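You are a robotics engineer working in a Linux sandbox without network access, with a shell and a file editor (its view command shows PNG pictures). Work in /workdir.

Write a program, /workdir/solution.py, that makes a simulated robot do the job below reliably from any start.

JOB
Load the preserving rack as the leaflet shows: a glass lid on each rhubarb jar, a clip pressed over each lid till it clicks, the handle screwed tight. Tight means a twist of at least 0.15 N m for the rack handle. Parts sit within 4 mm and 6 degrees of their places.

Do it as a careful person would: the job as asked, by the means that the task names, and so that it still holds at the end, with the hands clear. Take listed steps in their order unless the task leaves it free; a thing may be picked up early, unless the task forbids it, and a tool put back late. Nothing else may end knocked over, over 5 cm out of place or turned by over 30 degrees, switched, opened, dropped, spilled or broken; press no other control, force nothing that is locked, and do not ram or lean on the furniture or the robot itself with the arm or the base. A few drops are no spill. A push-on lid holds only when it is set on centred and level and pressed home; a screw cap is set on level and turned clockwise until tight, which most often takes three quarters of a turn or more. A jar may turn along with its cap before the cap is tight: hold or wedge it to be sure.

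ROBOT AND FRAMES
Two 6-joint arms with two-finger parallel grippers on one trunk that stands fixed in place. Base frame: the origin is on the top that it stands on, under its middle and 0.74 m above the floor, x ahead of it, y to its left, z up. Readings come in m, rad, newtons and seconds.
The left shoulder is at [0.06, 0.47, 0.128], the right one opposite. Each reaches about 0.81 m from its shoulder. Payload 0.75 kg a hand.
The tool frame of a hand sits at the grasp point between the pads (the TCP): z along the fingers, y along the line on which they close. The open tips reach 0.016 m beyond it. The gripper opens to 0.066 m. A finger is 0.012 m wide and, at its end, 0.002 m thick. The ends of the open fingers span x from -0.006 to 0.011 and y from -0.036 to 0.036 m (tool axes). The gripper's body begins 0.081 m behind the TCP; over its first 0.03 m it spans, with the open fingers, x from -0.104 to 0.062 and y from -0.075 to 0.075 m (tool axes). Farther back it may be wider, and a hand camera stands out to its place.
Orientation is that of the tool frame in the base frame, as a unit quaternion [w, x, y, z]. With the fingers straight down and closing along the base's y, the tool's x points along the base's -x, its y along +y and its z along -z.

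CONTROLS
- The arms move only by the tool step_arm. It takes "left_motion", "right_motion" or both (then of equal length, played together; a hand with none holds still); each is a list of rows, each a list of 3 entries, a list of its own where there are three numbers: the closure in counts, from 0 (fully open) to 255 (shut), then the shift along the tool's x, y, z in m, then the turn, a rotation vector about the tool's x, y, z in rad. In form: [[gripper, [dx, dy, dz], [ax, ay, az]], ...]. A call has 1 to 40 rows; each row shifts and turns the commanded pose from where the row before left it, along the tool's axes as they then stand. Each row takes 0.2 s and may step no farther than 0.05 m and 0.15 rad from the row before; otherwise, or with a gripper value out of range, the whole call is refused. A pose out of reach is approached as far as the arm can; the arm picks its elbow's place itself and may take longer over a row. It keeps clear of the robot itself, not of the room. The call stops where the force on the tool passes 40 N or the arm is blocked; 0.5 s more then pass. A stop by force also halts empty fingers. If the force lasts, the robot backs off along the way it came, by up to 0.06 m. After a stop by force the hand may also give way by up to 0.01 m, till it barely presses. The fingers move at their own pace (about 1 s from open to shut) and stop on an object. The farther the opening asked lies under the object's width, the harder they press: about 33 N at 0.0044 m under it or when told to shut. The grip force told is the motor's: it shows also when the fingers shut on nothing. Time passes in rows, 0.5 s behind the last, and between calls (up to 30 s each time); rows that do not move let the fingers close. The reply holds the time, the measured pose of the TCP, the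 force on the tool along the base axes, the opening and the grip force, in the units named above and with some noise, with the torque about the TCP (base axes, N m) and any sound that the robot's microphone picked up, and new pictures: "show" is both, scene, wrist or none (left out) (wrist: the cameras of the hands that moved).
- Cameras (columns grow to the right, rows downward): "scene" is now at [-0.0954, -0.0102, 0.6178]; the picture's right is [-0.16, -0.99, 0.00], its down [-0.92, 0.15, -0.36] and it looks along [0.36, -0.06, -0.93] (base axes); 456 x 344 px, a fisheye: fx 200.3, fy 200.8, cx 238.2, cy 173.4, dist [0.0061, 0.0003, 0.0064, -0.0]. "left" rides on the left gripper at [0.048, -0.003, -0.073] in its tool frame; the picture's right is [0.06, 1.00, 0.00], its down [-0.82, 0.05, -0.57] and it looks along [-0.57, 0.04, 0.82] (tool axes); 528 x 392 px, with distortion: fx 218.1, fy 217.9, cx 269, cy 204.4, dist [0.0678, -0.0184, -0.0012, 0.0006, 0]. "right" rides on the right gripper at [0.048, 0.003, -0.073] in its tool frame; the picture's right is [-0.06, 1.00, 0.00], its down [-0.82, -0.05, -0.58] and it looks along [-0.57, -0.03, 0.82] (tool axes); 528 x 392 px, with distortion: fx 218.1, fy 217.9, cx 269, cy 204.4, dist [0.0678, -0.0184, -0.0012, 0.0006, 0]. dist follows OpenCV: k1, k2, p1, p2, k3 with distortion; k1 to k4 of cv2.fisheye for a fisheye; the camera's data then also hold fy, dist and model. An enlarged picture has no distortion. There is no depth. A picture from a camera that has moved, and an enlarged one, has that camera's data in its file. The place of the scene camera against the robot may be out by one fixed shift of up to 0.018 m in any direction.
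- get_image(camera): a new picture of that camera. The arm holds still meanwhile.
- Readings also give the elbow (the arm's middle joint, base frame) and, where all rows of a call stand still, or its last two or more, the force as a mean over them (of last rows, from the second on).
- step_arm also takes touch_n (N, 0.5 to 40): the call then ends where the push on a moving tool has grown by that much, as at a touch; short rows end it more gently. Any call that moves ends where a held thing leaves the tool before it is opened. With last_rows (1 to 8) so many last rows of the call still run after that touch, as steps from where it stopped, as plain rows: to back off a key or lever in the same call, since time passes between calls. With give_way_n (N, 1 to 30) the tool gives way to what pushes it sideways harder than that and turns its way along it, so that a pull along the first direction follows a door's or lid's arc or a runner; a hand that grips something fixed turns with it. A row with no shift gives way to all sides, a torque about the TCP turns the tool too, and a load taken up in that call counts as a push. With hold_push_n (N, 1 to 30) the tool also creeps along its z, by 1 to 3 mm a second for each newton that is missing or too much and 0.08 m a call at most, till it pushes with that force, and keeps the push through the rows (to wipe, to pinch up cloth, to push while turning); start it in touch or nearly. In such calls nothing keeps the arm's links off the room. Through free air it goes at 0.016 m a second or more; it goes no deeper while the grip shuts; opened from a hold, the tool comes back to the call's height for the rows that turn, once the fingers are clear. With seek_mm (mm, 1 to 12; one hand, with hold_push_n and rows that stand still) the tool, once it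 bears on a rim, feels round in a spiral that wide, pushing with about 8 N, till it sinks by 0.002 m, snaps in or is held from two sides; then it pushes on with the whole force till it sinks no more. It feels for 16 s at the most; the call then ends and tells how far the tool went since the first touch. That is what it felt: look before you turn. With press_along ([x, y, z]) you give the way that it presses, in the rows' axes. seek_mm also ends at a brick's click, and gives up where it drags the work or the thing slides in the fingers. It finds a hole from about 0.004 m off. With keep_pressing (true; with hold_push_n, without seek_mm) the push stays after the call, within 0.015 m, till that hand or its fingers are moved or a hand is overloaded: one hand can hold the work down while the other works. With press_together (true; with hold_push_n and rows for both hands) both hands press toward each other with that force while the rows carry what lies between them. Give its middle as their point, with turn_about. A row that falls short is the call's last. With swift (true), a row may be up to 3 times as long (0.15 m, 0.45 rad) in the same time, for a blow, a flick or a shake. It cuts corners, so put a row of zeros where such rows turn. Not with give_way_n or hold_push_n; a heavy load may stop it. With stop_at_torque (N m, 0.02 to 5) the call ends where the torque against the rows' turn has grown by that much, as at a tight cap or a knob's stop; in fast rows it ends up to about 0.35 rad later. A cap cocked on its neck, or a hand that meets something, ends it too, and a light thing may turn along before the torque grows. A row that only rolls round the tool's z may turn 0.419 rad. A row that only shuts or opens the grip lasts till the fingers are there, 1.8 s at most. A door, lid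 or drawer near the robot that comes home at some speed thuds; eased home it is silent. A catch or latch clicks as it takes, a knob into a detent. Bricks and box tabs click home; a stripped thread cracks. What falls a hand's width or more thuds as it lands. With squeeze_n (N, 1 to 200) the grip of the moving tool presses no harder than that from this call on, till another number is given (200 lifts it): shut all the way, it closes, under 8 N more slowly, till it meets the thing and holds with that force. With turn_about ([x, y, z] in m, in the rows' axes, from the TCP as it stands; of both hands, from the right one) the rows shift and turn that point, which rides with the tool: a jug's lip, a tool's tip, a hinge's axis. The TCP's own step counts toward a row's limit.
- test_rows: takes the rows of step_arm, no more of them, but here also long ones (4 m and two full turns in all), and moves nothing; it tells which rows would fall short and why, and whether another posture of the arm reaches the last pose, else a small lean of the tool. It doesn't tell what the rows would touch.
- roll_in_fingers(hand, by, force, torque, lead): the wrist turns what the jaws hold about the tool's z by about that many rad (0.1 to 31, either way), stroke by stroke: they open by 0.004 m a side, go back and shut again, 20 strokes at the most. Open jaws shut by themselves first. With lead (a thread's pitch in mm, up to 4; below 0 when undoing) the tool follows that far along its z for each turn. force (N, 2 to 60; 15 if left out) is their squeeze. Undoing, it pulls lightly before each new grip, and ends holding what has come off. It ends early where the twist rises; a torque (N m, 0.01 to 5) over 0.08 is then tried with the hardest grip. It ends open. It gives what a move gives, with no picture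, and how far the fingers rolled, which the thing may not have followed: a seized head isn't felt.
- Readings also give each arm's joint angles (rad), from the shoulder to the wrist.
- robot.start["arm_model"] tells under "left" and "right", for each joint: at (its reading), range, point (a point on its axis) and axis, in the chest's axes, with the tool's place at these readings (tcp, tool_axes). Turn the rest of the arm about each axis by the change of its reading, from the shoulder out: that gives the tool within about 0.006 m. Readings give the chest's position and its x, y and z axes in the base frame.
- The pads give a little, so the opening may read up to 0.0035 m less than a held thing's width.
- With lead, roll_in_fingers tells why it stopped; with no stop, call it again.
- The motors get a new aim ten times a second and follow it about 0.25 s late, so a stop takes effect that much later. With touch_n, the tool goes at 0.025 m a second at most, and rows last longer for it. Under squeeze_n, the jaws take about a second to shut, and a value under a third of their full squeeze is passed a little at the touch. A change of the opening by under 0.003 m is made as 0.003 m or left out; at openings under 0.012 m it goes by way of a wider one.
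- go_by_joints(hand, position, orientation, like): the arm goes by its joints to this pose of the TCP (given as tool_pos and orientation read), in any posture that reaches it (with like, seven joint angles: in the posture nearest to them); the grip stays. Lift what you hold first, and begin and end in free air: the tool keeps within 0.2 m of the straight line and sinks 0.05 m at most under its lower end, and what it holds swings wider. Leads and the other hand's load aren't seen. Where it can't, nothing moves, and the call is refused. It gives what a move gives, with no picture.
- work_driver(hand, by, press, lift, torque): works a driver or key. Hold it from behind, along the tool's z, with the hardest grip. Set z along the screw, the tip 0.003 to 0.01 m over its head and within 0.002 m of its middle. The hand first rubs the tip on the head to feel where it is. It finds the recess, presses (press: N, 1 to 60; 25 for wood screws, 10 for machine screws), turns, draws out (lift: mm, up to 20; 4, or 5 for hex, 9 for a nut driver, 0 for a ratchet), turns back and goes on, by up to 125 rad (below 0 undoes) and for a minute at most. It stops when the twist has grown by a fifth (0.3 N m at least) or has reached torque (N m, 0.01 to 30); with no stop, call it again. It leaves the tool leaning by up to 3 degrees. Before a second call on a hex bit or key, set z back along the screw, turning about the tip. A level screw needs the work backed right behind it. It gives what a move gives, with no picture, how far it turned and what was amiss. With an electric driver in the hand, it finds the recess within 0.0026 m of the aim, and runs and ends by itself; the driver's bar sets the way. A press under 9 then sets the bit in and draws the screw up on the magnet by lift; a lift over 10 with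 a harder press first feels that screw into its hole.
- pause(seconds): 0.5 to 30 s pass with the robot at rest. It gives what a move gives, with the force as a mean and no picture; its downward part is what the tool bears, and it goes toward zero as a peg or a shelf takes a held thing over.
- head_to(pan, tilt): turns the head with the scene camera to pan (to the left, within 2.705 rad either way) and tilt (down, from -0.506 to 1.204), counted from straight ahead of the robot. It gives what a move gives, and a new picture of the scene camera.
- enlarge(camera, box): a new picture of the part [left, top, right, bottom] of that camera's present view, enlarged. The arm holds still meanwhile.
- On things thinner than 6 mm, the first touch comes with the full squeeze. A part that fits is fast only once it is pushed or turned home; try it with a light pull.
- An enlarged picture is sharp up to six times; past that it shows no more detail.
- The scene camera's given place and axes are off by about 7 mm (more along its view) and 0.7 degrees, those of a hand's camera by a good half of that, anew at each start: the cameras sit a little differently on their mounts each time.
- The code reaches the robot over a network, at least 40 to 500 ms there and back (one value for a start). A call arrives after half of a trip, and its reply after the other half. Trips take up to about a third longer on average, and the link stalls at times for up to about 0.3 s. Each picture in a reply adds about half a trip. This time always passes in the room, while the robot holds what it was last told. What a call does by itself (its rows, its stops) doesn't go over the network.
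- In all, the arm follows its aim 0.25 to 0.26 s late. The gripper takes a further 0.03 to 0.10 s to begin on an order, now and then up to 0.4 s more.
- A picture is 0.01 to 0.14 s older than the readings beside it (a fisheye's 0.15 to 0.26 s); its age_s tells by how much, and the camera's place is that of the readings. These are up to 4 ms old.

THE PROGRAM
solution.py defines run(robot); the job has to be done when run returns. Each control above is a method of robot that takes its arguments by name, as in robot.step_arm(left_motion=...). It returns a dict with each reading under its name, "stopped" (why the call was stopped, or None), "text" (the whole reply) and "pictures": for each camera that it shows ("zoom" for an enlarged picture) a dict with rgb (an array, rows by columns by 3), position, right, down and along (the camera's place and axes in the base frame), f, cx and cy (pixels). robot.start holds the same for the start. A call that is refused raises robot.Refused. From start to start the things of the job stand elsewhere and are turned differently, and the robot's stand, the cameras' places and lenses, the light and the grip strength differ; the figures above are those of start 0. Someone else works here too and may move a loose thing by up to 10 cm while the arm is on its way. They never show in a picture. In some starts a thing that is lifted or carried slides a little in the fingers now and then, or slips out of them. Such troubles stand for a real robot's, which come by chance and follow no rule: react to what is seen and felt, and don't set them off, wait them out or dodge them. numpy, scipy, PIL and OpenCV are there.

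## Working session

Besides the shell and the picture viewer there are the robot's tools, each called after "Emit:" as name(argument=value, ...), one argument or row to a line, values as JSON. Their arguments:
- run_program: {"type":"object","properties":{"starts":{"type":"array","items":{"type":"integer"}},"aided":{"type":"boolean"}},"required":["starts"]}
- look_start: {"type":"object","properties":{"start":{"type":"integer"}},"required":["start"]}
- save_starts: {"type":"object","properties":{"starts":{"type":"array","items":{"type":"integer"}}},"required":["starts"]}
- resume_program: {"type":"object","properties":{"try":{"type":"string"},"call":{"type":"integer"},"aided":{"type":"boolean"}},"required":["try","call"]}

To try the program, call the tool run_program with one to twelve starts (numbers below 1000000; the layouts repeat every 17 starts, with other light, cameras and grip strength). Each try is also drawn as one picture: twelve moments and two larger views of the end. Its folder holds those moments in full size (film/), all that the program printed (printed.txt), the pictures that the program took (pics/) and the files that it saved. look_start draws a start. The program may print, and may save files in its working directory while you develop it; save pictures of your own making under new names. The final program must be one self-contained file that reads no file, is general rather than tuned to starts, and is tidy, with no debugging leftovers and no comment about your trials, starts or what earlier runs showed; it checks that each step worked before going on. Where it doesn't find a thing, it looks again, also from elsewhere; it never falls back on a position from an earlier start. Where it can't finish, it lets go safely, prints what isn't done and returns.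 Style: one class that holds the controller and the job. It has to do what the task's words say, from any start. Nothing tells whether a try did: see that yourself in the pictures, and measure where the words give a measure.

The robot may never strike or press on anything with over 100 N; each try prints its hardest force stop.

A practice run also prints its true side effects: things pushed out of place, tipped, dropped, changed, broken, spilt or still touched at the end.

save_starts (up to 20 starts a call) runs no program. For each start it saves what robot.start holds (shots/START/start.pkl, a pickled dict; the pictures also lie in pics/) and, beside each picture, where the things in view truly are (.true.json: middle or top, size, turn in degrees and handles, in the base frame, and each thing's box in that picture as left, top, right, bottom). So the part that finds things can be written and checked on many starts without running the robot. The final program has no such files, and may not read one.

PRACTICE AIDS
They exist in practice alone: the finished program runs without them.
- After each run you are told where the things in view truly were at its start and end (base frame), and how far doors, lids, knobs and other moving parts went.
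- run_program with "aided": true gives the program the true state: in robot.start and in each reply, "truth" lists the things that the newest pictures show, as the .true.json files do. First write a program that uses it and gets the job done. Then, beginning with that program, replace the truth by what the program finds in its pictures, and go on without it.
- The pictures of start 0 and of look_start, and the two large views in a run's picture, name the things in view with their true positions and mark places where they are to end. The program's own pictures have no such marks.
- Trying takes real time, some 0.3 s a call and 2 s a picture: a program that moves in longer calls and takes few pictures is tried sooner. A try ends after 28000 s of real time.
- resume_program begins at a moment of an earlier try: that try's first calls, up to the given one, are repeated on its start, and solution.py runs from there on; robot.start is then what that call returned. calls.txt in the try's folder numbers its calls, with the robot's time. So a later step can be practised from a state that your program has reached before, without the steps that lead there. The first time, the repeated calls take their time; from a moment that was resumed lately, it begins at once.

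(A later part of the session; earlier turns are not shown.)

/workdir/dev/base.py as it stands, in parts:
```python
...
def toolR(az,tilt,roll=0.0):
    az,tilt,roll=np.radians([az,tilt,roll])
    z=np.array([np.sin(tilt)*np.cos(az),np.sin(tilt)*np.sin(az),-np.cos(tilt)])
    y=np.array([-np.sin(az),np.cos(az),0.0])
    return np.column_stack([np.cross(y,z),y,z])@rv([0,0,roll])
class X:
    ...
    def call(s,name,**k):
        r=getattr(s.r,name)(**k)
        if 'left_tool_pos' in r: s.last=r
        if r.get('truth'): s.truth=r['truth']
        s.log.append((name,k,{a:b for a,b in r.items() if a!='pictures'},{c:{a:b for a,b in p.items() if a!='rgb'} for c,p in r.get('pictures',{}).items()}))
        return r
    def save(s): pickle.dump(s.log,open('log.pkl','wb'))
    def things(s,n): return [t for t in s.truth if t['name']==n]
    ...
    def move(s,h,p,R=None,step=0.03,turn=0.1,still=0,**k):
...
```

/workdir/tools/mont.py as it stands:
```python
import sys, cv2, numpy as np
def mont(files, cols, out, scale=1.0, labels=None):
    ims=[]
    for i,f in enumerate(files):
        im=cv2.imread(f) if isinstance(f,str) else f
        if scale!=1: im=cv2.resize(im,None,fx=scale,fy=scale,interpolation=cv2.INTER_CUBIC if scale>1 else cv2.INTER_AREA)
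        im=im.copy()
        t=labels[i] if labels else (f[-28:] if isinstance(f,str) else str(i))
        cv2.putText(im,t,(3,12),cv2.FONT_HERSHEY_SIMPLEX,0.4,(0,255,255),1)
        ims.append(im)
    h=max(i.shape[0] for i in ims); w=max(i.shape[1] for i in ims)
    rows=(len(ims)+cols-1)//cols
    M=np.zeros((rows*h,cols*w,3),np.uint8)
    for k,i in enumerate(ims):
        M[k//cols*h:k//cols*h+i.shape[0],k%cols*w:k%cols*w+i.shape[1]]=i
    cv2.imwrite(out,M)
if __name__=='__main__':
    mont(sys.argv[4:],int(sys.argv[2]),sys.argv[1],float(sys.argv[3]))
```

Emit:
run_program(
  starts=[28],
  aided=true,
)

```text
start 28: the program ran to its end; ended at 26 s after 33 calls; force stops 0; side effects: none; picture: runs/006_start28/film.png
truly, at the start (base frame, m): preserving rack middle [0.354, 0.132, 0.014], turned 37.0 degrees; rhubarb jar middle [0.17, -0.12, 0.047], turned 52.0 degrees; glass lid middle [0.617, 0.137, 0.018], turned 44.0 degrees; rhubarb jar middle [0.256, -0.067, 0.047], turned 20.0 degrees; glass lid middle [0.676, 0.208, 0.018], turned 44.0 degrees; rhubarb jar middle [0.225, -0.224, 0.047], turned 65.0 degrees; glass lid middle [0.551, 0.206, 0.018], turned 44.0 degrees; rhubarb jar middle [0.315, -0.161, 0.047], turned 32.0 degrees; glass lid middle [0.611, 0.276, 0.018], turned 44.0 degrees; spring clip middle [0.772, 0.257, 0.029], turned 48.0 degrees; spring clip middle [0.729, 0.302, 0.029], turned 39.0 degrees; spring clip middle [0.686, 0.347, 0.029], turned 46.0 degrees; spring clip middle [0.644, 0.392, 0.029], turned 41.0 degrees; rack handle middle [0.064, -0.149, 0.08], turned 40.0 degrees; preserving rack leaflet middle [0.196, 0.294, 0.133], turned 40.0 degrees; lid board middle [0.631, 0.267, 0.005], turned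 44.0 degrees
truly, at the end (base frame, m): preserving rack middle [0.354, 0.132, 0.014], turned 37.0 degrees; rhubarb jar middle [0.17, -0.12, 0.047], turned 52.0 degrees; glass lid middle [0.617, 0.137, 0.018], turned 44.0 degrees; rhubarb jar middle [0.256, -0.067, 0.047], turned 20.0 degrees; glass lid middle [0.676, 0.208, 0.018], turned 44.0 degrees; rhubarb jar middle [0.225, -0.224, 0.047], turned 65.0 degrees; glass lid middle [0.551, 0.206, 0.018], turned 44.0 degrees; rhubarb jar middle [0.315, -0.161, 0.047], turned 32.0 degrees; glass lid middle [0.611, 0.276, 0.018], turned 44.0 degrees; spring clip middle [0.772, 0.257, 0.029], turned 48.0 degrees; spring clip middle [0.729, 0.302, 0.029], turned 39.0 degrees; spring clip middle [0.686, 0.347, 0.029], turned 46.0 degrees; spring clip middle [0.644, 0.392, 0.029], turned 41.0 degrees; rack handle middle [0.064, -0.149, 0.08], turned 40.0 degrees; lid board middle [0.631, 0.267, 0.005], turned 44.0 degrees; jar board middle [0.199, -0.154, 0.025], turned 40.0 degrees
1 right cmd [ 0.396  -0.4696  0.3   ] err mm [-2.6  0.   0.2] deg [ 0.0007 -0.3438  0.0003] F [-10.0, 0.3, -7.7] q [0.002, -0.059, 0.0, 1.398, -0.002, 1.805, -0.002]
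2 right cmd [ 0.38 -0.1   0.3 ] err mm [-1.9 -2.5 -1.7] deg [-0.6819 -0.0923 -0.5479] F [-7.0, -7.2, -4.8] q [0.86, 0.246, 0.0, 1.047, -0.009, 1.51, -0.007]
3 right cmd [0.36 0.05 0.25] err mm [ 1.9 -1.7 -5.6] deg [-1.3796 -0.6614 -0.776 ] F [-15.6, -14.2, -5.2] q [0.752, 0.766, 0.0, 0.672, 1.04, 1.504, -1.374]
9 right cmd [ 0.38 -0.1   0.3 ] err mm [  2.6   2.4 -15.7] deg [-1.8662  0.8284  0.1241] F [0.5, -0.6, -4.9] q [0.86, 0.279, 0.0, 1.042, -0.005, 1.504, -0.017]
10 right cmd [ 0.225 -0.284  0.17 ] err mm [ 2.4  1.2 -2.9] deg [-1.023   0.2626 -0.5227] F [6.2, 5.4, 2.4] q [0.848, -0.321, 0.0, 2.108, -0.009, 1.372, -0.365]
15 right cmd [ 0.2  -0.3   0.25] err mm [ 1.3  0.2 -8. ] deg [-1.6195  0.3239 -0.4049] F [2.5, 1.4, -5.1] q [0.89, -0.436, 0.0, 1.953, -0.014, 1.653, -0.675]
16 right cmd [ 0.075 -0.25   0.14 ] err mm [ 3.4 -1.7 -3. ] deg [-1.3378 -0.5843 -0.3244] F [1.2, 8.2, 2.2] q [1.442, -0.777, 0.0, 2.588, 0.068, 0.833, -0.161]
20 left cmd [0.45 0.41 0.28] err mm [-3.9 -0.6  0.6] deg [0.1417 0.3293 0.0665] F [-9.7, 0.5, -5.4] q [0.159, 0.007, 0.0, 1.395, -0.005, 1.573, 0.017]
21 left cmd [0.594 0.392 0.09 ] err mm [-4.3 -0.7  2.3] deg [0.0501 0.7321 0.0845] F [-12.2, 1.5, 0.3] q [0.148, 0.449, 0.0, 1.431, -0.003, 0.923, 0.012]
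27 left cmd [0.6  0.3  0.12] err mm [-1.7  1.7  1.6] deg [0.0172 0.2623 0.0822] F [-15.1, 5.1, -2.8] q [0.325, 0.524, 0.0, 1.208, -0.072, 1.073, 0.211]
28 left cmd [0.59 0.27 0.07] err mm [ 1.   0.5 -4.2] deg [0.2214 0.927  0.0593] F [7.2, -3.4, 2.2] q [0.433, 0.525, 0.0, 1.447, -0.318, 0.73, 0.621]
```

```bash
cd /workdir; F=($(ls runs/006_start28/pics/*.png | grep -v 000_)); echo ${#F[@]}; python3 - <<'E'
import cv2,glob,sys
sys.path.insert(0,'tools')
from mont import mont
F=sorted(f for f in glob.glob('runs/006_start28/pics/*.png') if '000_' not in f)
I=[cv2.imread(f)[::-1,::-1].copy() for f in F]
mont(I[:5],3,'view/a.png',1.2,F[:5])
mont(I[5:12],4,'view/b.png',0.95,[f[-14:] for f in F[5:12]])
mont(I[12:],4,'view/c.png',0.95,[f[-14:] for f in F[12:]])
E
```

```text
22
```

View /workdir/view/a.png

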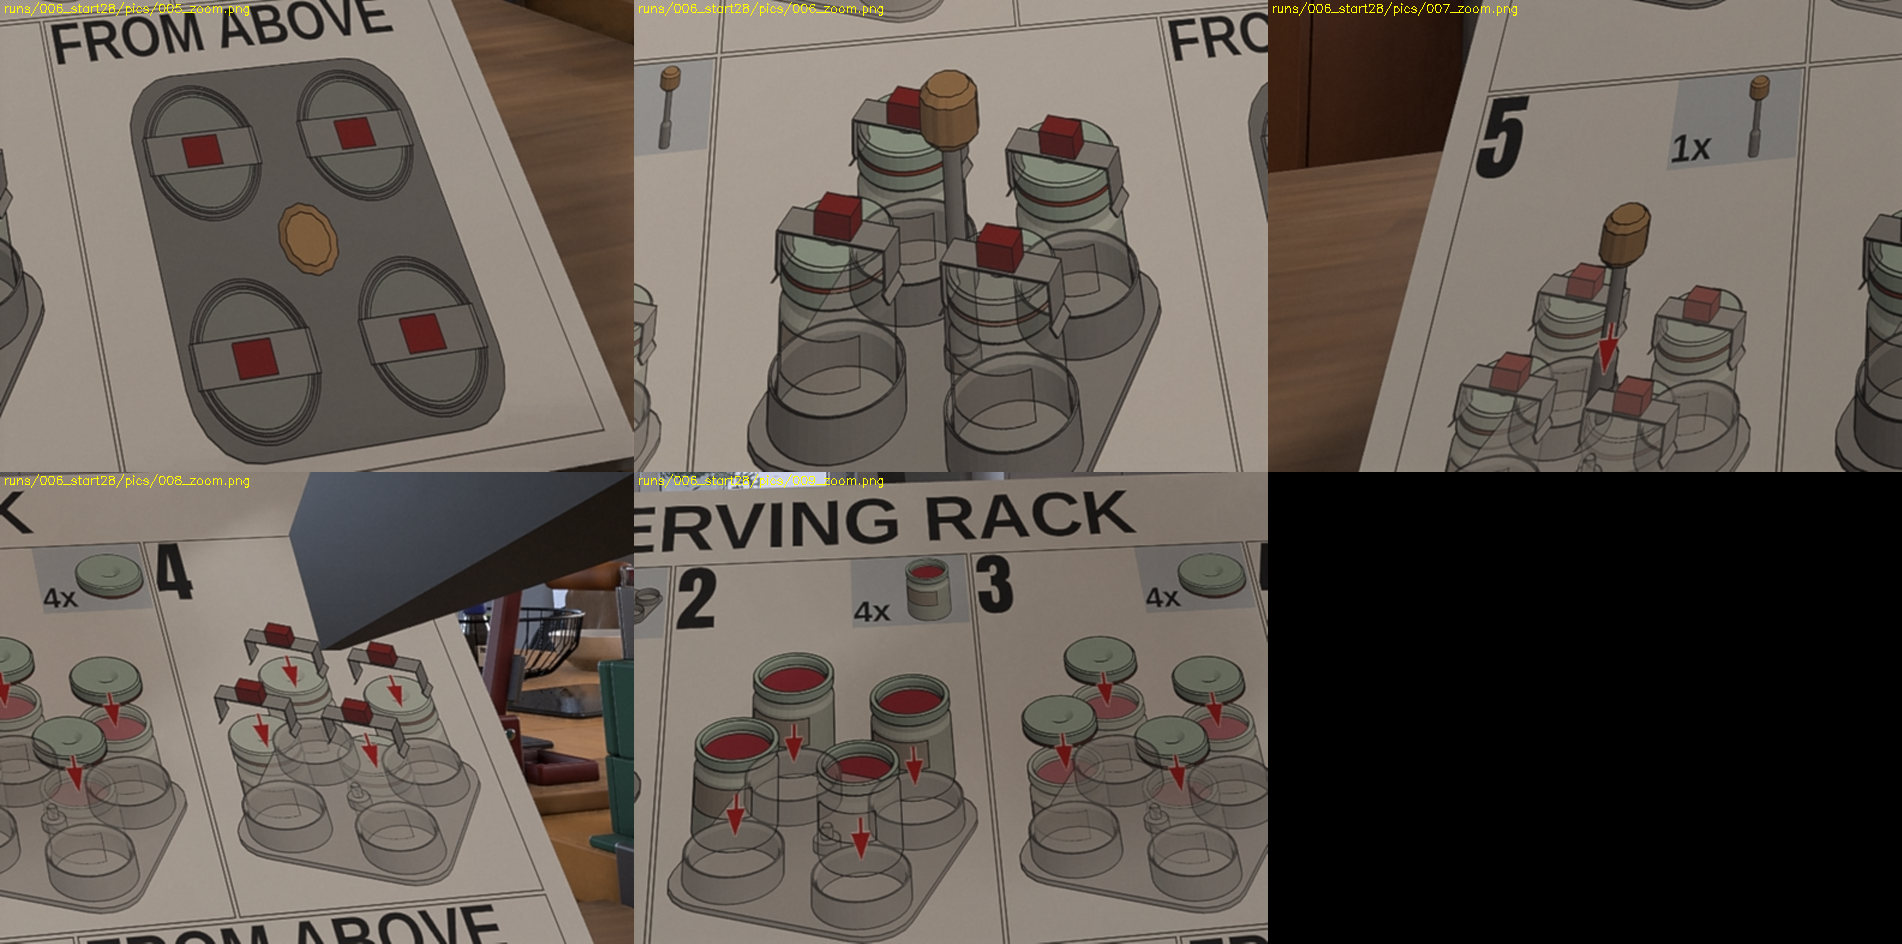

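View /workdir/view/b.png

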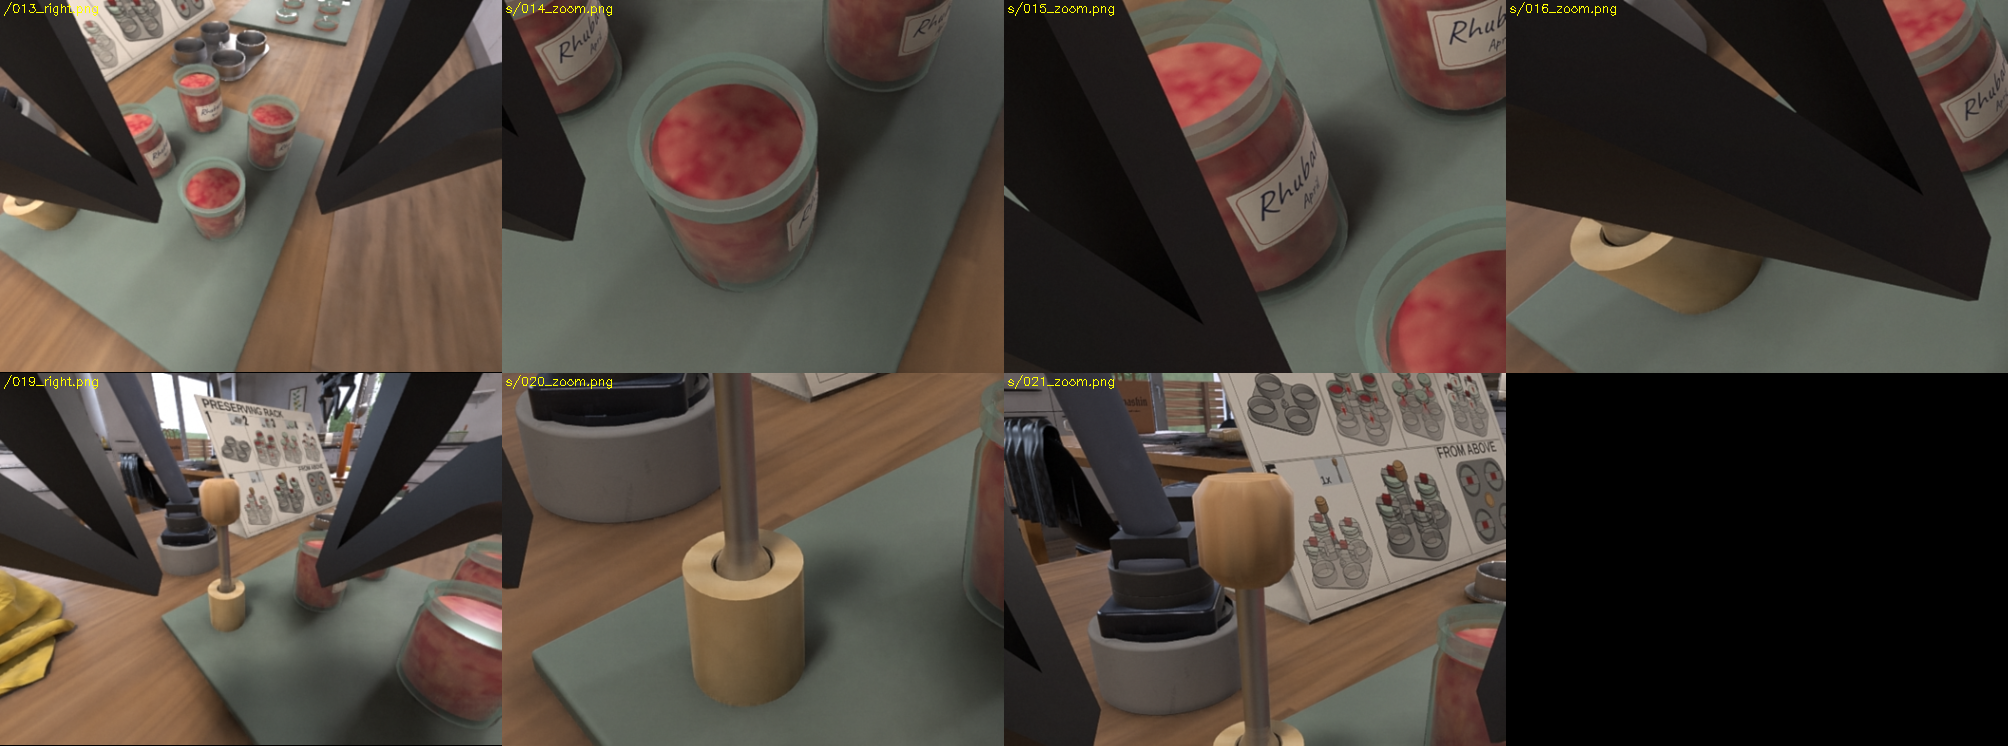

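View /workdir/view/c.png

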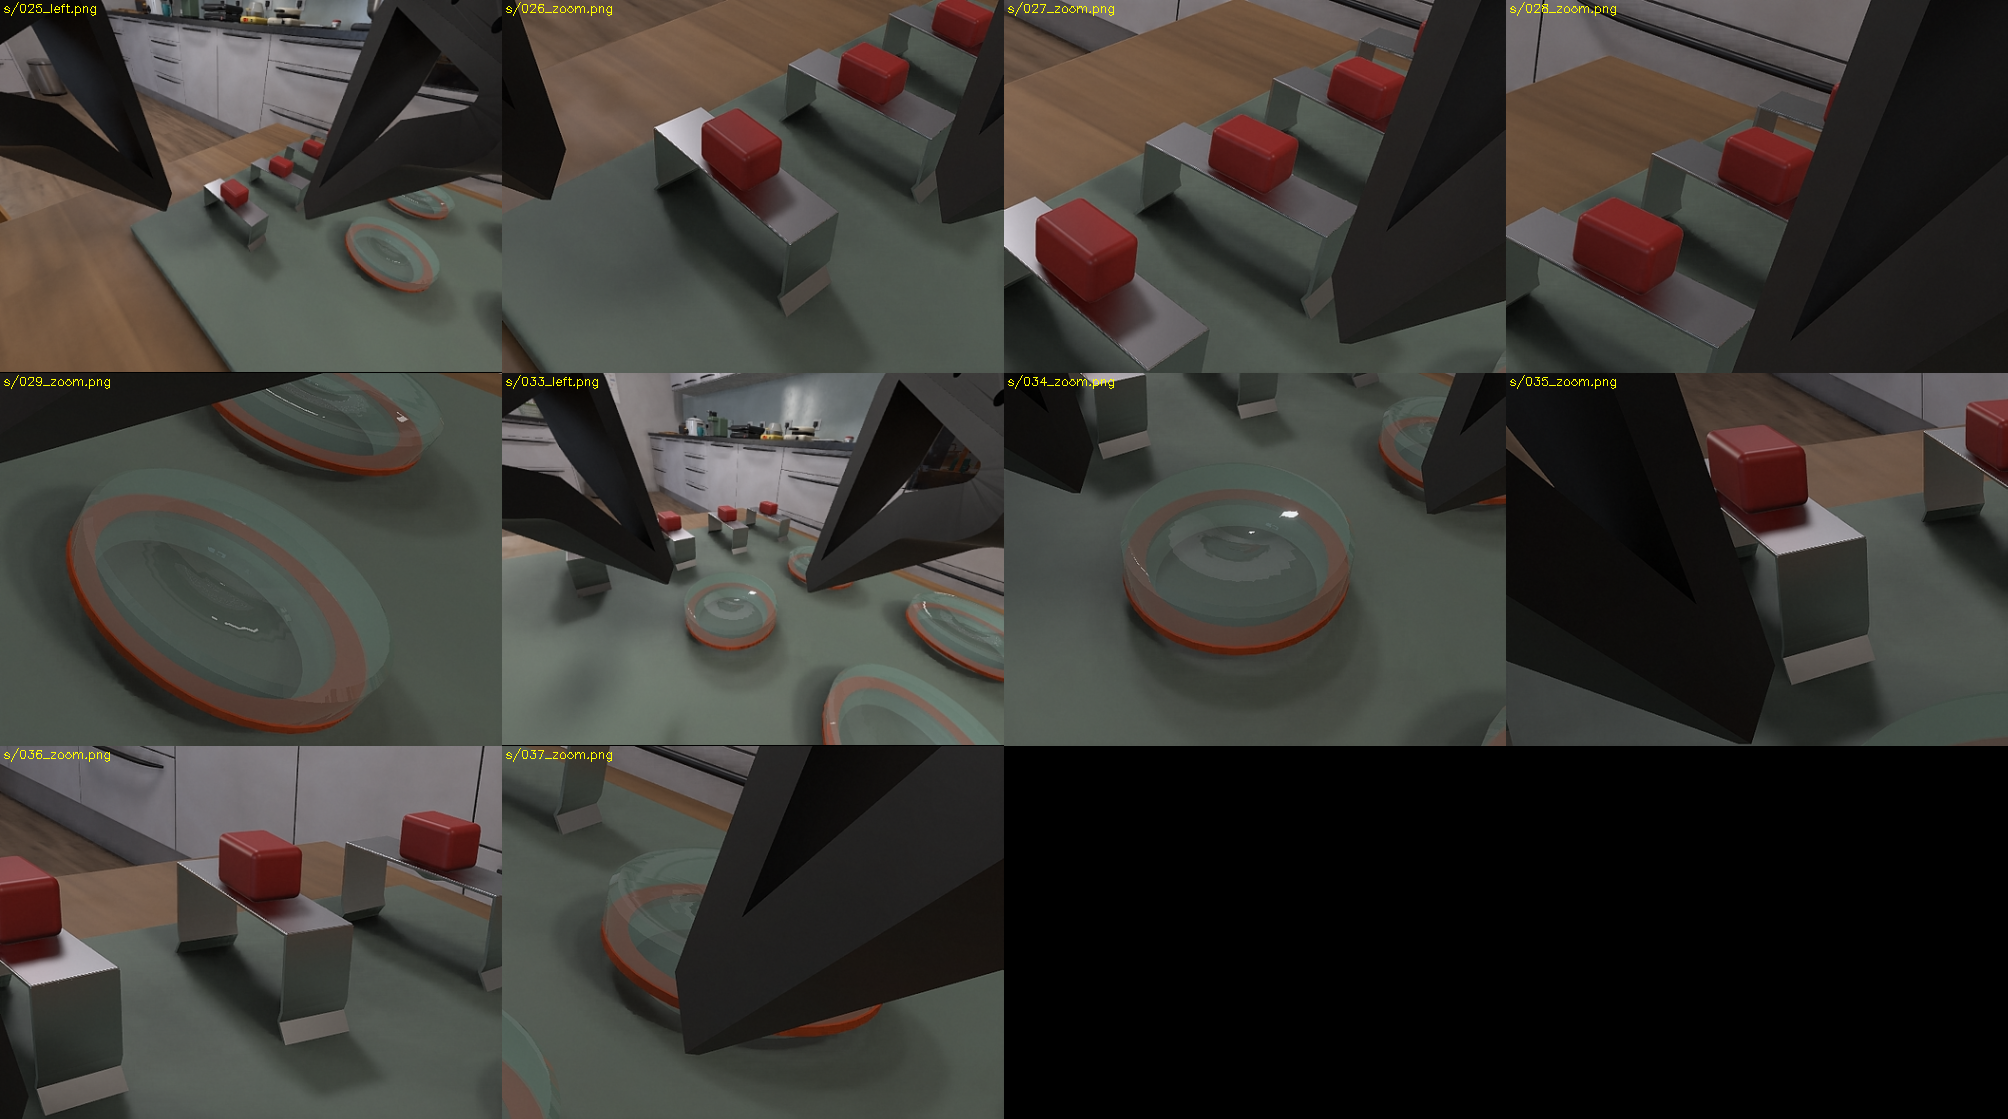

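```bash
cd /workdir; cat > tools/kin.py <<'E'
import numpy as np, pickle, json, glob
from scipy.spatial.transform import Rotation as Rot
np.set_printoptions(precision=4, suppress=True, linewidth=200)
def rv(v): return Rot.from_rotvec(v).as_matrix()
def fk(m,q):
    R=np.eye(3); t=np.zeros(3); pts=[]
    for i in range(7):
        p=np.array(m['point'][i]); a=np.array(m['axis'][i])
        pts.append(R@p+t)
        Ri=rv(a*(q[i]-m['at'][i]))
        t=t+R@(p-Ri@p); R=R@Ri
    return np.array(pts)+[0,0,0.128], R@np.array(m['tcp'])+t+[0,0,0.128], R@np.array(m['tool_axes']).T
def truth(s):
    T={}
    for c in ['scene','left','right']:
        for t in json.load(open(f'shots/{s}/pics/000_{c}.true.json'))['things']:
            T[(t['name'],tuple(t['centre']))]=t
    return list(T.values())
starts=sorted(int(x.split('/')[1]) for x in glob.glob('shots/*'))
if __name__=='__main__':
    d=pickle.load(open('shots/0/start.pkl','rb'))
    for h in('left','right'):
        m=d['arm_model'][h]
        print(fk(m,np.zeros(7)))
    from scipy.optimize import least_squares
    import cv2
E
python3 tools/kin.py; cat runs/006_start28/pics/013_right.json; echo; cat runs/006_start28/pics/014_zoom.json; echo; cat runs/006_start28/pics/015_zoom.json
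```

```text
(array([[0.06  , 0.47  , 0.08  ],
       [0.06  , 0.47  , 0.128 ],
       [0.06  , 0.47  , 0.128 ],
       [0.1196, 0.47  , 0.428 ],
       [0.1196, 0.47  , 0.6279],
       [0.1195, 0.47  , 0.728 ],
       [0.1195, 0.47  , 0.8328]]), array([0.1193, 0.47  , 0.9278]), array([[ 1.    ,  0.0008, -0.001 ],
       [-0.0007,  1.    ,  0.0001],
       [ 0.001 , -0.0001,  1.    ]]))
(array([[ 0.06  , -0.47  ,  0.08  ],
       [ 0.06  , -0.47  ,  0.128 ],
       [ 0.06  , -0.47  ,  0.128 ],
       [ 0.1196, -0.47  ,  0.4281],
       [ 0.1196, -0.47  ,  0.628 ],
       [ 0.1196, -0.47  ,  0.728 ],
       [ 0.1196, -0.47  ,  0.8328]]), array([ 0.1195, -0.4699,  0.9278]), array([[ 1.    , -0.0008, -0.0008],
       [ 0.0008,  1.    ,  0.0001],
       [ 0.0008, -0.    ,  1.    ]]))
{"position": [0.207, -0.3255, 0.242], "right": [-0.9149, 0.4038, -0.0049], "down": [0.3318, 0.7586, 0.5607], "along": [0.2301, 0.5113, -0.828], "f": 218.1, "cx": 269.0, "cy": 204.4, "fy": 217.9, "dist": [0.0678, -0.0184, -0.0012, 0.0006, 0], "model": "radial", "age_s": 0.053}
{"position": [0.2069, -0.3256, 0.2419], "right": [-0.9151, 0.4032, -0.005], "down": [0.3314, 0.7588, 0.5607], "along": [0.2298, 0.5114, -0.8281], "f": 618.4, "cx": 194.6, "cy": 272.2, "age_s": 0.053}
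{"position": [0.2068, -0.3256, 0.2419], "right": [-0.9152, 0.4031, -0.005], "down": [0.3313, 0.7589, 0.5606], "along": [0.2298, 0.5114, -0.8281], "f": 863.8, "cx": -122.8, "cy": 84.2, "age_s": 0.053}
```

Emit:
look_start(
  start=31,
)

```text
time_s: 0.0
left_tool_pos: [0.404, 0.3948, 0.2662]
left_orientation: [-0.005, 0.0, 1.0, 0.002]
left_ft_force: [0.1, -0.6, 0.3]
left_wrist_torque: [0.01, 0.02, -0.02]
left_opening: 0.0661
left_finger_force: 0.0
left_joint angles: [0.216, -0.009, 0.0, 1.454, -0.002, 1.707, 0.215]
left_elbow: [0.115, 0.458, 0.4292]
right_tool_pos: [0.3964, -0.4697, 0.2611]
right_orientation: [-0.005, 0.0, 1.0, -0.001]
right_ft_force: [0.1, 0.3, -0.3]
right_wrist_torque: [0.03, -0.01, 0.05]
right_opening: 0.0661
right_finger_force: 0.1
right_joint angles: [0.002, -0.065, 0.0, 1.536, -0.002, 1.682, 0.002]
right_elbow: [0.1, -0.4698, 0.431]
chest position: [0.0001, -0.0003, 0.1281]
chest axes: [[1.0, 0.0, 0.0], [0.0, 1.0, 0.0], [0.0, 0.0, 1.0]]
head pan, tilt: [-0.072, 1.122]
pictures: runs/007_start31/pics/000_scene.png, runs/007_start31/pics/000_right.png, runs/007_start31/pics/000_left.png
```

```bash
cd /workdir; cat > dev/e3.py <<'E'
def run(robot):
    x=X(robot)
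    L=x.things('preserving rack leaflet')[0]; print(L)
    clips=x.things('spring clip')
    c=np.array(clips[0]['centre'])
    x.move('right',[0.396,-0.4696,0.30])
    x.move('right',[0.25,-0.10,0.30],toolR(70,35))
    x.call('get_image',camera='right')
    x.move('left',[0.55,0.33,0.28],toolR(-16,30))
    x.move('left',[0.70,0.28,0.25],toolR(-16,50))
    x.call('get_image',camera='right')
    x.call('enlarge',camera='scene',box=[10,40,190,220])
    for z in (0.2,0.16,0.12,0.09):
        r=x.move('left',[c[0]-0.01,c[1],z],toolR(-16,55),step=0.005,touch_n=15)
        print(r['left_elbow'], r['text'][-300:])
        x.call('enlarge',camera='scene',box=[10,40,190,220])
        x.call('get_image',camera='right')
        if r['stopped']: break
    x.save()
E
cat dev/base.py dev/e3.py > solution.py
```

```text
(no output)
```

Emit:
run_program(
  starts=[31],
  aided=true,
)

```text
start 31: the program ran to its end; ended at 19 s after 19 calls; force stops 0; side effects: preserving rack leaflet is still touched; picture: runs/008_start31/film.png
truly, at the start (base frame, m): preserving rack middle [0.368, 0.128, 0.014], turned 59.0 degrees; rhubarb jar middle [0.164, -0.117, 0.047], turned 61.0 degrees; glass lid middle [0.604, 0.135, 0.018], turned 46.0 degrees; rhubarb jar middle [0.241, -0.051, 0.047], turned 29.0 degrees; glass lid middle [0.661, 0.208, 0.018], turned 46.0 degrees; rhubarb jar middle [0.234, -0.211, 0.047], turned 74.0 degrees; glass lid middle [0.536, 0.201, 0.018], turned 46.0 degrees; rhubarb jar middle [0.314, -0.134, 0.047], turned 41.0 degrees; glass lid middle [0.593, 0.274, 0.018], turned 46.0 degrees; spring clip middle [0.754, 0.261, 0.029], turned 50.0 degrees; spring clip middle [0.71, 0.305, 0.029], turned 41.0 degrees; spring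 clip middle [0.665, 0.348, 0.029], turned 48.0 degrees; spring clip middle [0.62, 0.391, 0.029], turned 43.0 degrees; rack handle middle [0.064, -0.163, 0.08], turned 49.0 degrees; preserving rack leaflet middle [0.28, 0.356, 0.133], turned 42.0 degrees; lid board middle [0.613, 0.266, 0.005], turned 46.0 degrees
truly, at the end (base frame, m): preserving rack middle [0.368, 0.128, 0.014], turned 59.0 degrees; rhubarb jar middle [0.164, -0.117, 0.047], turned 61.0 degrees; glass lid middle [0.604, 0.135, 0.018], turned 46.0 degrees; rhubarb jar middle [0.241, -0.051, 0.047], turned 29.0 degrees; glass lid middle [0.661, 0.208, 0.018], turned 46.0 degrees; rhubarb jar middle [0.234, -0.211, 0.047], turned 74.0 degrees; glass lid middle [0.536, 0.201, 0.018], turned 46.0 degrees; rhubarb jar middle [0.314, -0.134, 0.047], turned 41.0 degrees; glass lid middle [0.593, 0.274, 0.018], turned 46.0 degrees; spring clip middle [0.754, 0.261, 0.029], turned 50.0 degrees; spring clip middle [0.71, 0.305, 0.029], turned 41.0 degrees; spring clip middle [0.665, 0.348, 0.029], turned 48.0 degrees; spring clip middle [0.62, 0.391, 0.029], turned 43.0 degrees; rack handle middle [0.064, -0.163, 0.08], turned 49.0 degrees; lid board middle [0.613, 0.266, 0.005], turned 46.0 degrees; jar board middle [0.198, -0.146, 0.025], turned 49.0 degrees
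6  0.3   ] err mm [-2.1  0.3 -0.2] deg [ 0.     -0.2292  0.0002] F [-10.4, -0.7, -9.6] q [0.002, -0.054, 0.0, 1.393, -0.002, 1.81, 0.002]
2 right cmd [ 0.25 -0.1   0.3 ] err mm [-0.1 -3.2 -6. ] deg [-1.0115 -0.2399 -0.6393] F [-4.9, -7.8, -6.4] q [1.056, -0.185, 0.0, 1.67, 0.091, 1.068, -0.18]
4 left cmd [0.55 0.33 0.28] err mm [-1.5  2.5  0.6] deg [0.2873 0.3727 0.4739] F [-10.2, 3.0, -5.1] q [0.278, 0.18, 0.0, 1.251, -0.007, 1.197, 0.005]
5 left cmd [0.7  0.28 0.25] err mm [-2.6  2.1 -1.8] deg [0.1262 0.6827 0.155 ] F [-15.5, 5.2, -4.6] q [0.29, 0.583, 0.0, 0.878, -0.016, 0.82, 0.021]
8 left cmd [0.744 0.261 0.2  ] err mm [-0.5  1.7 -0.2] deg [0.1831 0.5509 0.117 ] F [-15.5, 5.0, -2.6] q [0.3, 0.775, 0.0, 0.745, -0.03, 0.674, 0.035]
[0.3009, 0.3951, 0.3008] nt angles: [1.058, -0.182, 0.0, 1.662, 0.093, 1.068, -0.183]
right_elbow: [0.0619, -0.4658, 0.434]
left joints allow a turn about the tool's z of: [2.967, -2.967]
chest position: [0.0001, -0.0003, 0.1281]
chest axes: [[1.0, 0.0, 0.0], [0.0, 1.0, 0.0], [0.0, 0.0, 1.0]]
head pan, tilt: [-0.072, 1.122]
11 left cmd [0.744 0.261 0.16 ] err mm [1.1 0.9 5.3] deg [-0.0103 -0.0953  0.059 ] F [3.0, -1.3, 4.7] q [0.3, 0.777, 0.0, 0.862, -0.037, 0.541, 0.044]
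[0.302, 0.395, 0.3002] nt angles: [1.058, -0.182, 0.0, 1.662, 0.093, 1.068, -0.183]
right_elbow: [0.0619, -0.4658, 0.434]
left joints allow a turn about the tool's z of: [2.967, -2.967]
chest position: [0.0001, -0.0003, 0.1281]
chest axes: [[1.0, 0.0, 0.0], [0.0, 1.0, 0.0], [0.0, 0.0, 1.0]]
head pan, tilt: [-0.072, 1.122]
14 left cmd [0.744 0.261 0.12 ] err mm [1.5 0.5 6. ] deg [ 0.0421 -0.1026 -0.0416] F [2.4, -0.5, 5.0] q [0.3, 0.805, 0.0, 0.944, -0.045, 0.431, 0.052]
[0.306, 0.394, 0.2931] int angles: [1.058, -0.182, 0.0, 1.66, 0.093, 1.068, -0.183]
right_elbow: [0.0619, -0.4658, 0.434]
left joints allow a turn about the tool's z of: [3.142, -2.967]
chest position: [0.0001, -0.0003, 0.1281]
chest axes: [[1.0, 0.0, 0.0], [0.0, 1.0, 0.0], [0.0, 0.0, 1.0]]
head pan, tilt: [-0.072, 1.122]
17 left cmd [0.744 0.261 0.09 ] err mm [ 2.3  0.2 13.5] deg [-0.2563 -0.7345  0.1017] F [-1.3, 0.0, 4.8] q [0.3, 0.826, 0.0, 0.986, -0.054, 0.358, 0.063]
[0.3089, 0.3929, 0.288] ht_elbow: [0.0619, -0.4658, 0.434]
left joints allow a turn about the tool's z of: [3.142, -2.967]
the left upper arm leant on something, up to 10 N
chest position: [0.0001, -0.0003, 0.1281]
chest axes: [[1.0, 0.0, 0.0001], [0.0, 1.0, 0.0002], [-0.0001, -0.0002, 1.0]]
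head pan, tilt: [-0.072, 1.122]
```

```bash
cd /workdir; python3 tools/mont.py view/a.png 4 0.95 $(ls runs/008_start31/pics/*.png | grep -v 000_)
```

```text
(no output)
```

View /workdir/view/a.png

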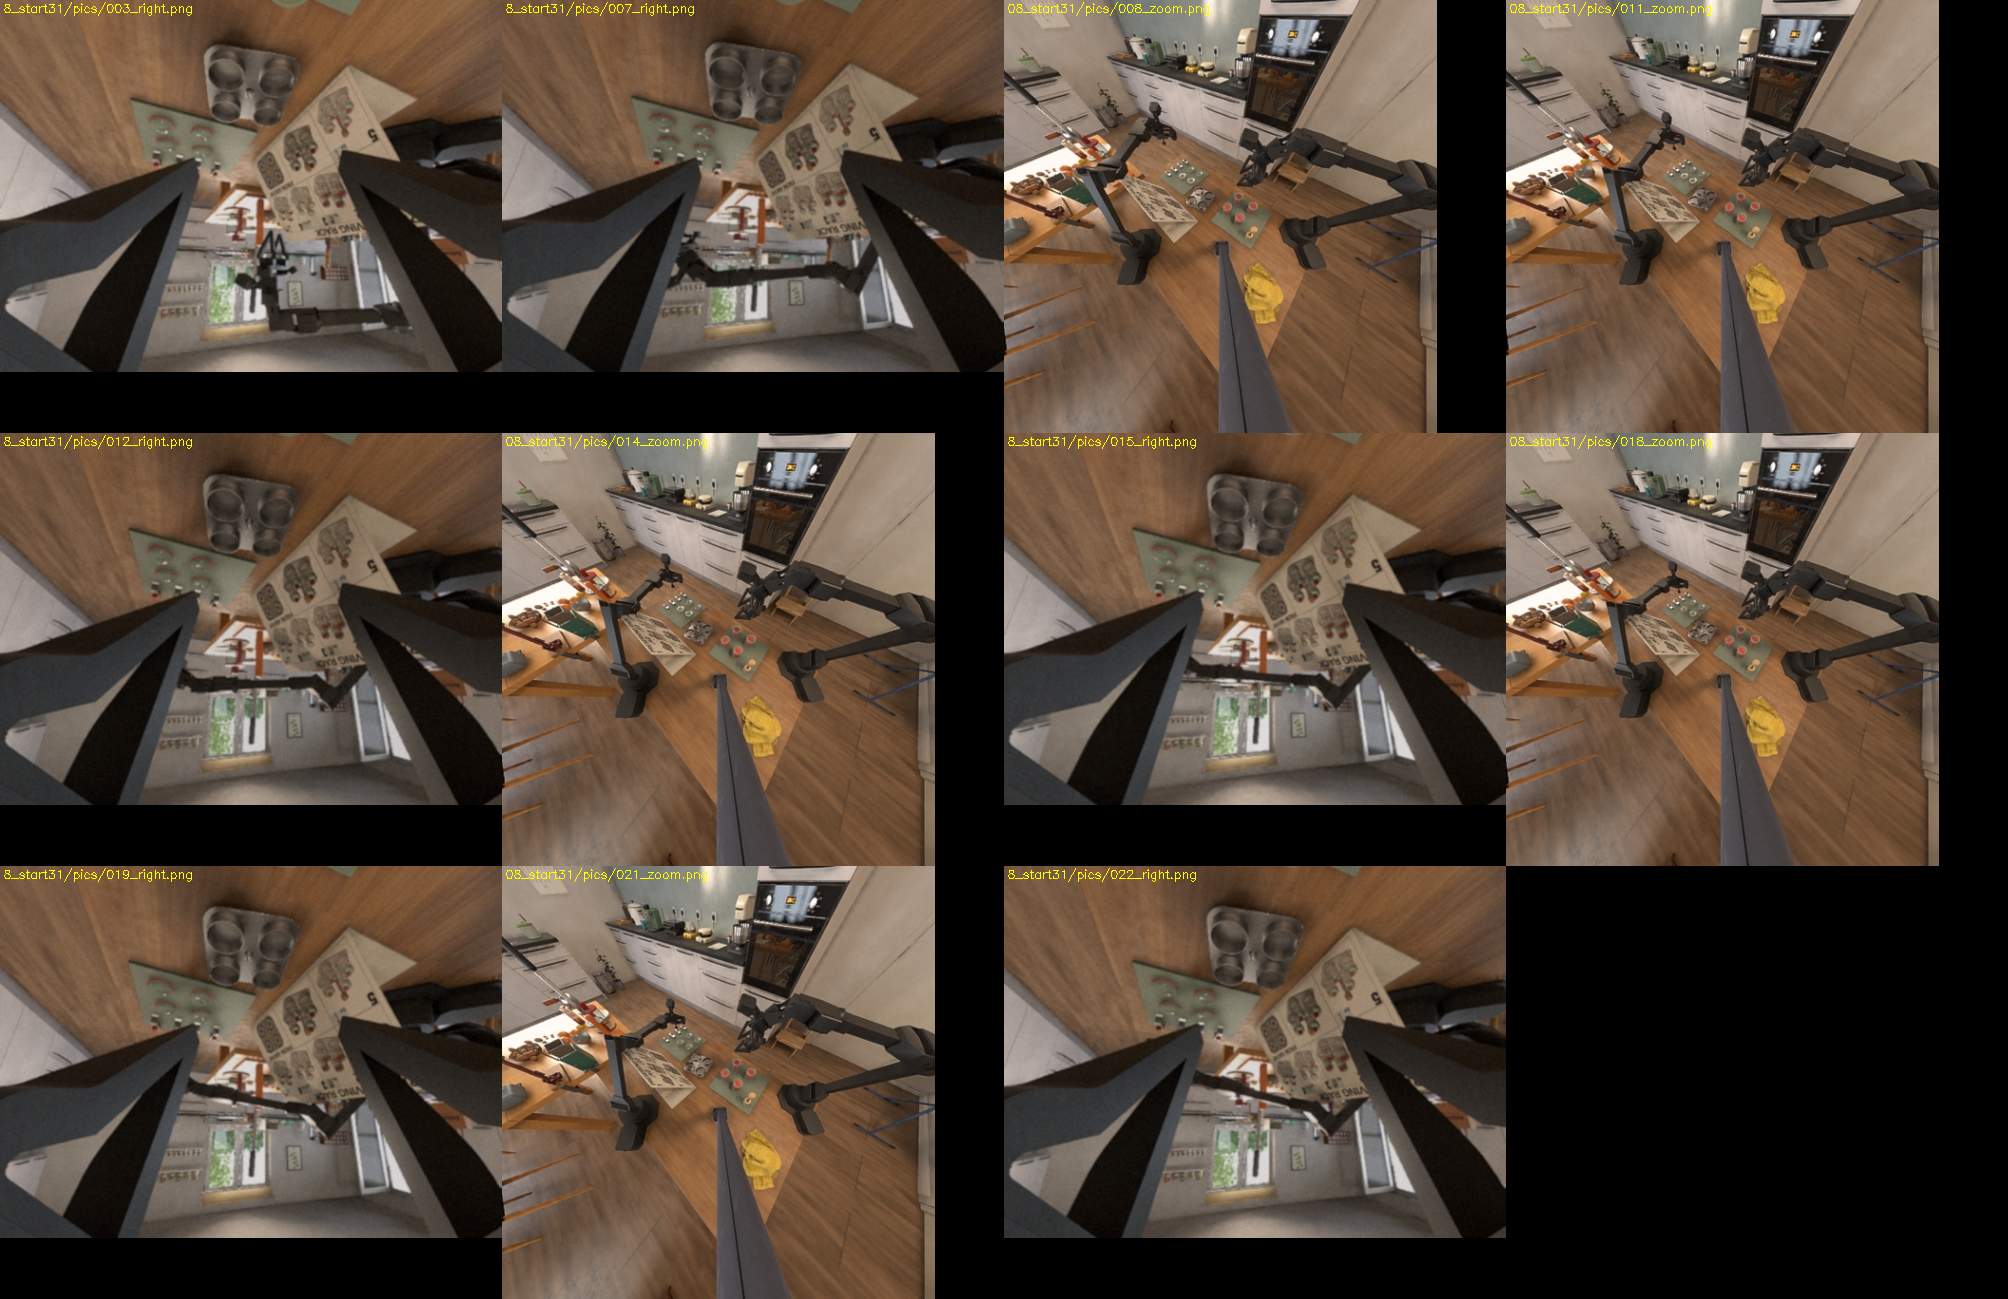

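```bash
cd /workdir; cat > tools/cam.py <<'E'
import numpy as np, json, cv2
def load(f):
    f=f.replace('.png','').replace('.json','')
    p=json.load(open(f+'.json'))
    for k in('position','right','down','along','dist'):
        if k in p: p[k]=np.array(p[k],float)
    p['rgb']=cv2.imread(f+'.png')[:,:,::-1].copy()
    return p
def proj(pic,P):
    P=np.atleast_2d(np.array(P,float))
    v=(P-pic['position'])@np.array([pic['right'],pic['down'],pic['along']]).T
    if pic.get('model')=='fisheye':
        r=np.hypot(v[:,0],v[:,1]); th=np.arctan2(r,v[:,2]); k=pic['dist']
        td=th*(1+k[0]*th**2+k[1]*th**4+k[2]*th**6+k[3]*th**8); xy=v[:,:2]*(td/r)[:,None]
    else:
        xy=v[:,:2]/v[:,2:]
        if 'dist' in pic:
            k=pic['dist']; x,y=xy.T; r2=x*x+y*y; s=1+k[0]*r2+k[1]*r2*r2
            xy=np.c_[x*s+2*k[2]*x*y+k[3]*(r2+2*x*x),y*s+k[2]*(r2+2*y*y)+2*k[3]*x*y]
    return xy*[pic['f'],pic.get('fy',pic['f'])]+[pic['cx'],pic['cy']]
E
python3 - <<'E'
import sys; sys.path.insert(0,'tools')
from cam import *; from kin import *; from mont import mont
ims=[]
for s in (0,19,25,31,24,9):
    p=load(f'shots/{s}/pics/000_scene.png'); T=truth(s)
    L=[t for t in T if 'leaflet' in t['name']][0]
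    a=np.radians(L['yaw']); u=np.array([np.cos(a),np.sin(a),0]); v=np.array([-np.sin(a),np.cos(a),0]); c=np.array(L['centre'])*[1,1,0]; h=L['foot_top_z'][1]
    im=cv2.resize(p['rgb'][:,:,::-1],None,fx=3,fy=3,interpolation=cv2.INTER_CUBIC)
    for P,col in [([c+u*k*.21+v*0.043+[0,0,h] for k in np.linspace(-1,1,20)],(0,0,255)),([c+u*k*.21-v*0.096+[0,0,h-0.265] for k in np.linspace(-1,1,20)],(0,255,0)),([c+u*k*.21+v*0.096 for k in np.linspace(-1,1,20)],(255,0,0))]:
        for q in proj(p,P): cv2.circle(im,tuple(int(z) for z in (q+.5)*3),2,col,-1)
    q=(proj(p,[c+[0,0,.13]])[0]*3).astype(int)
    x0=max(0,q[0]-280); y0=min(max(0,q[1]-260),im.shape[0]-500)
    ims.append(im[y0:y0+500,x0:x0+560])
mont(ims,3,'view/a.png')
E
```

```text
(no output)
```

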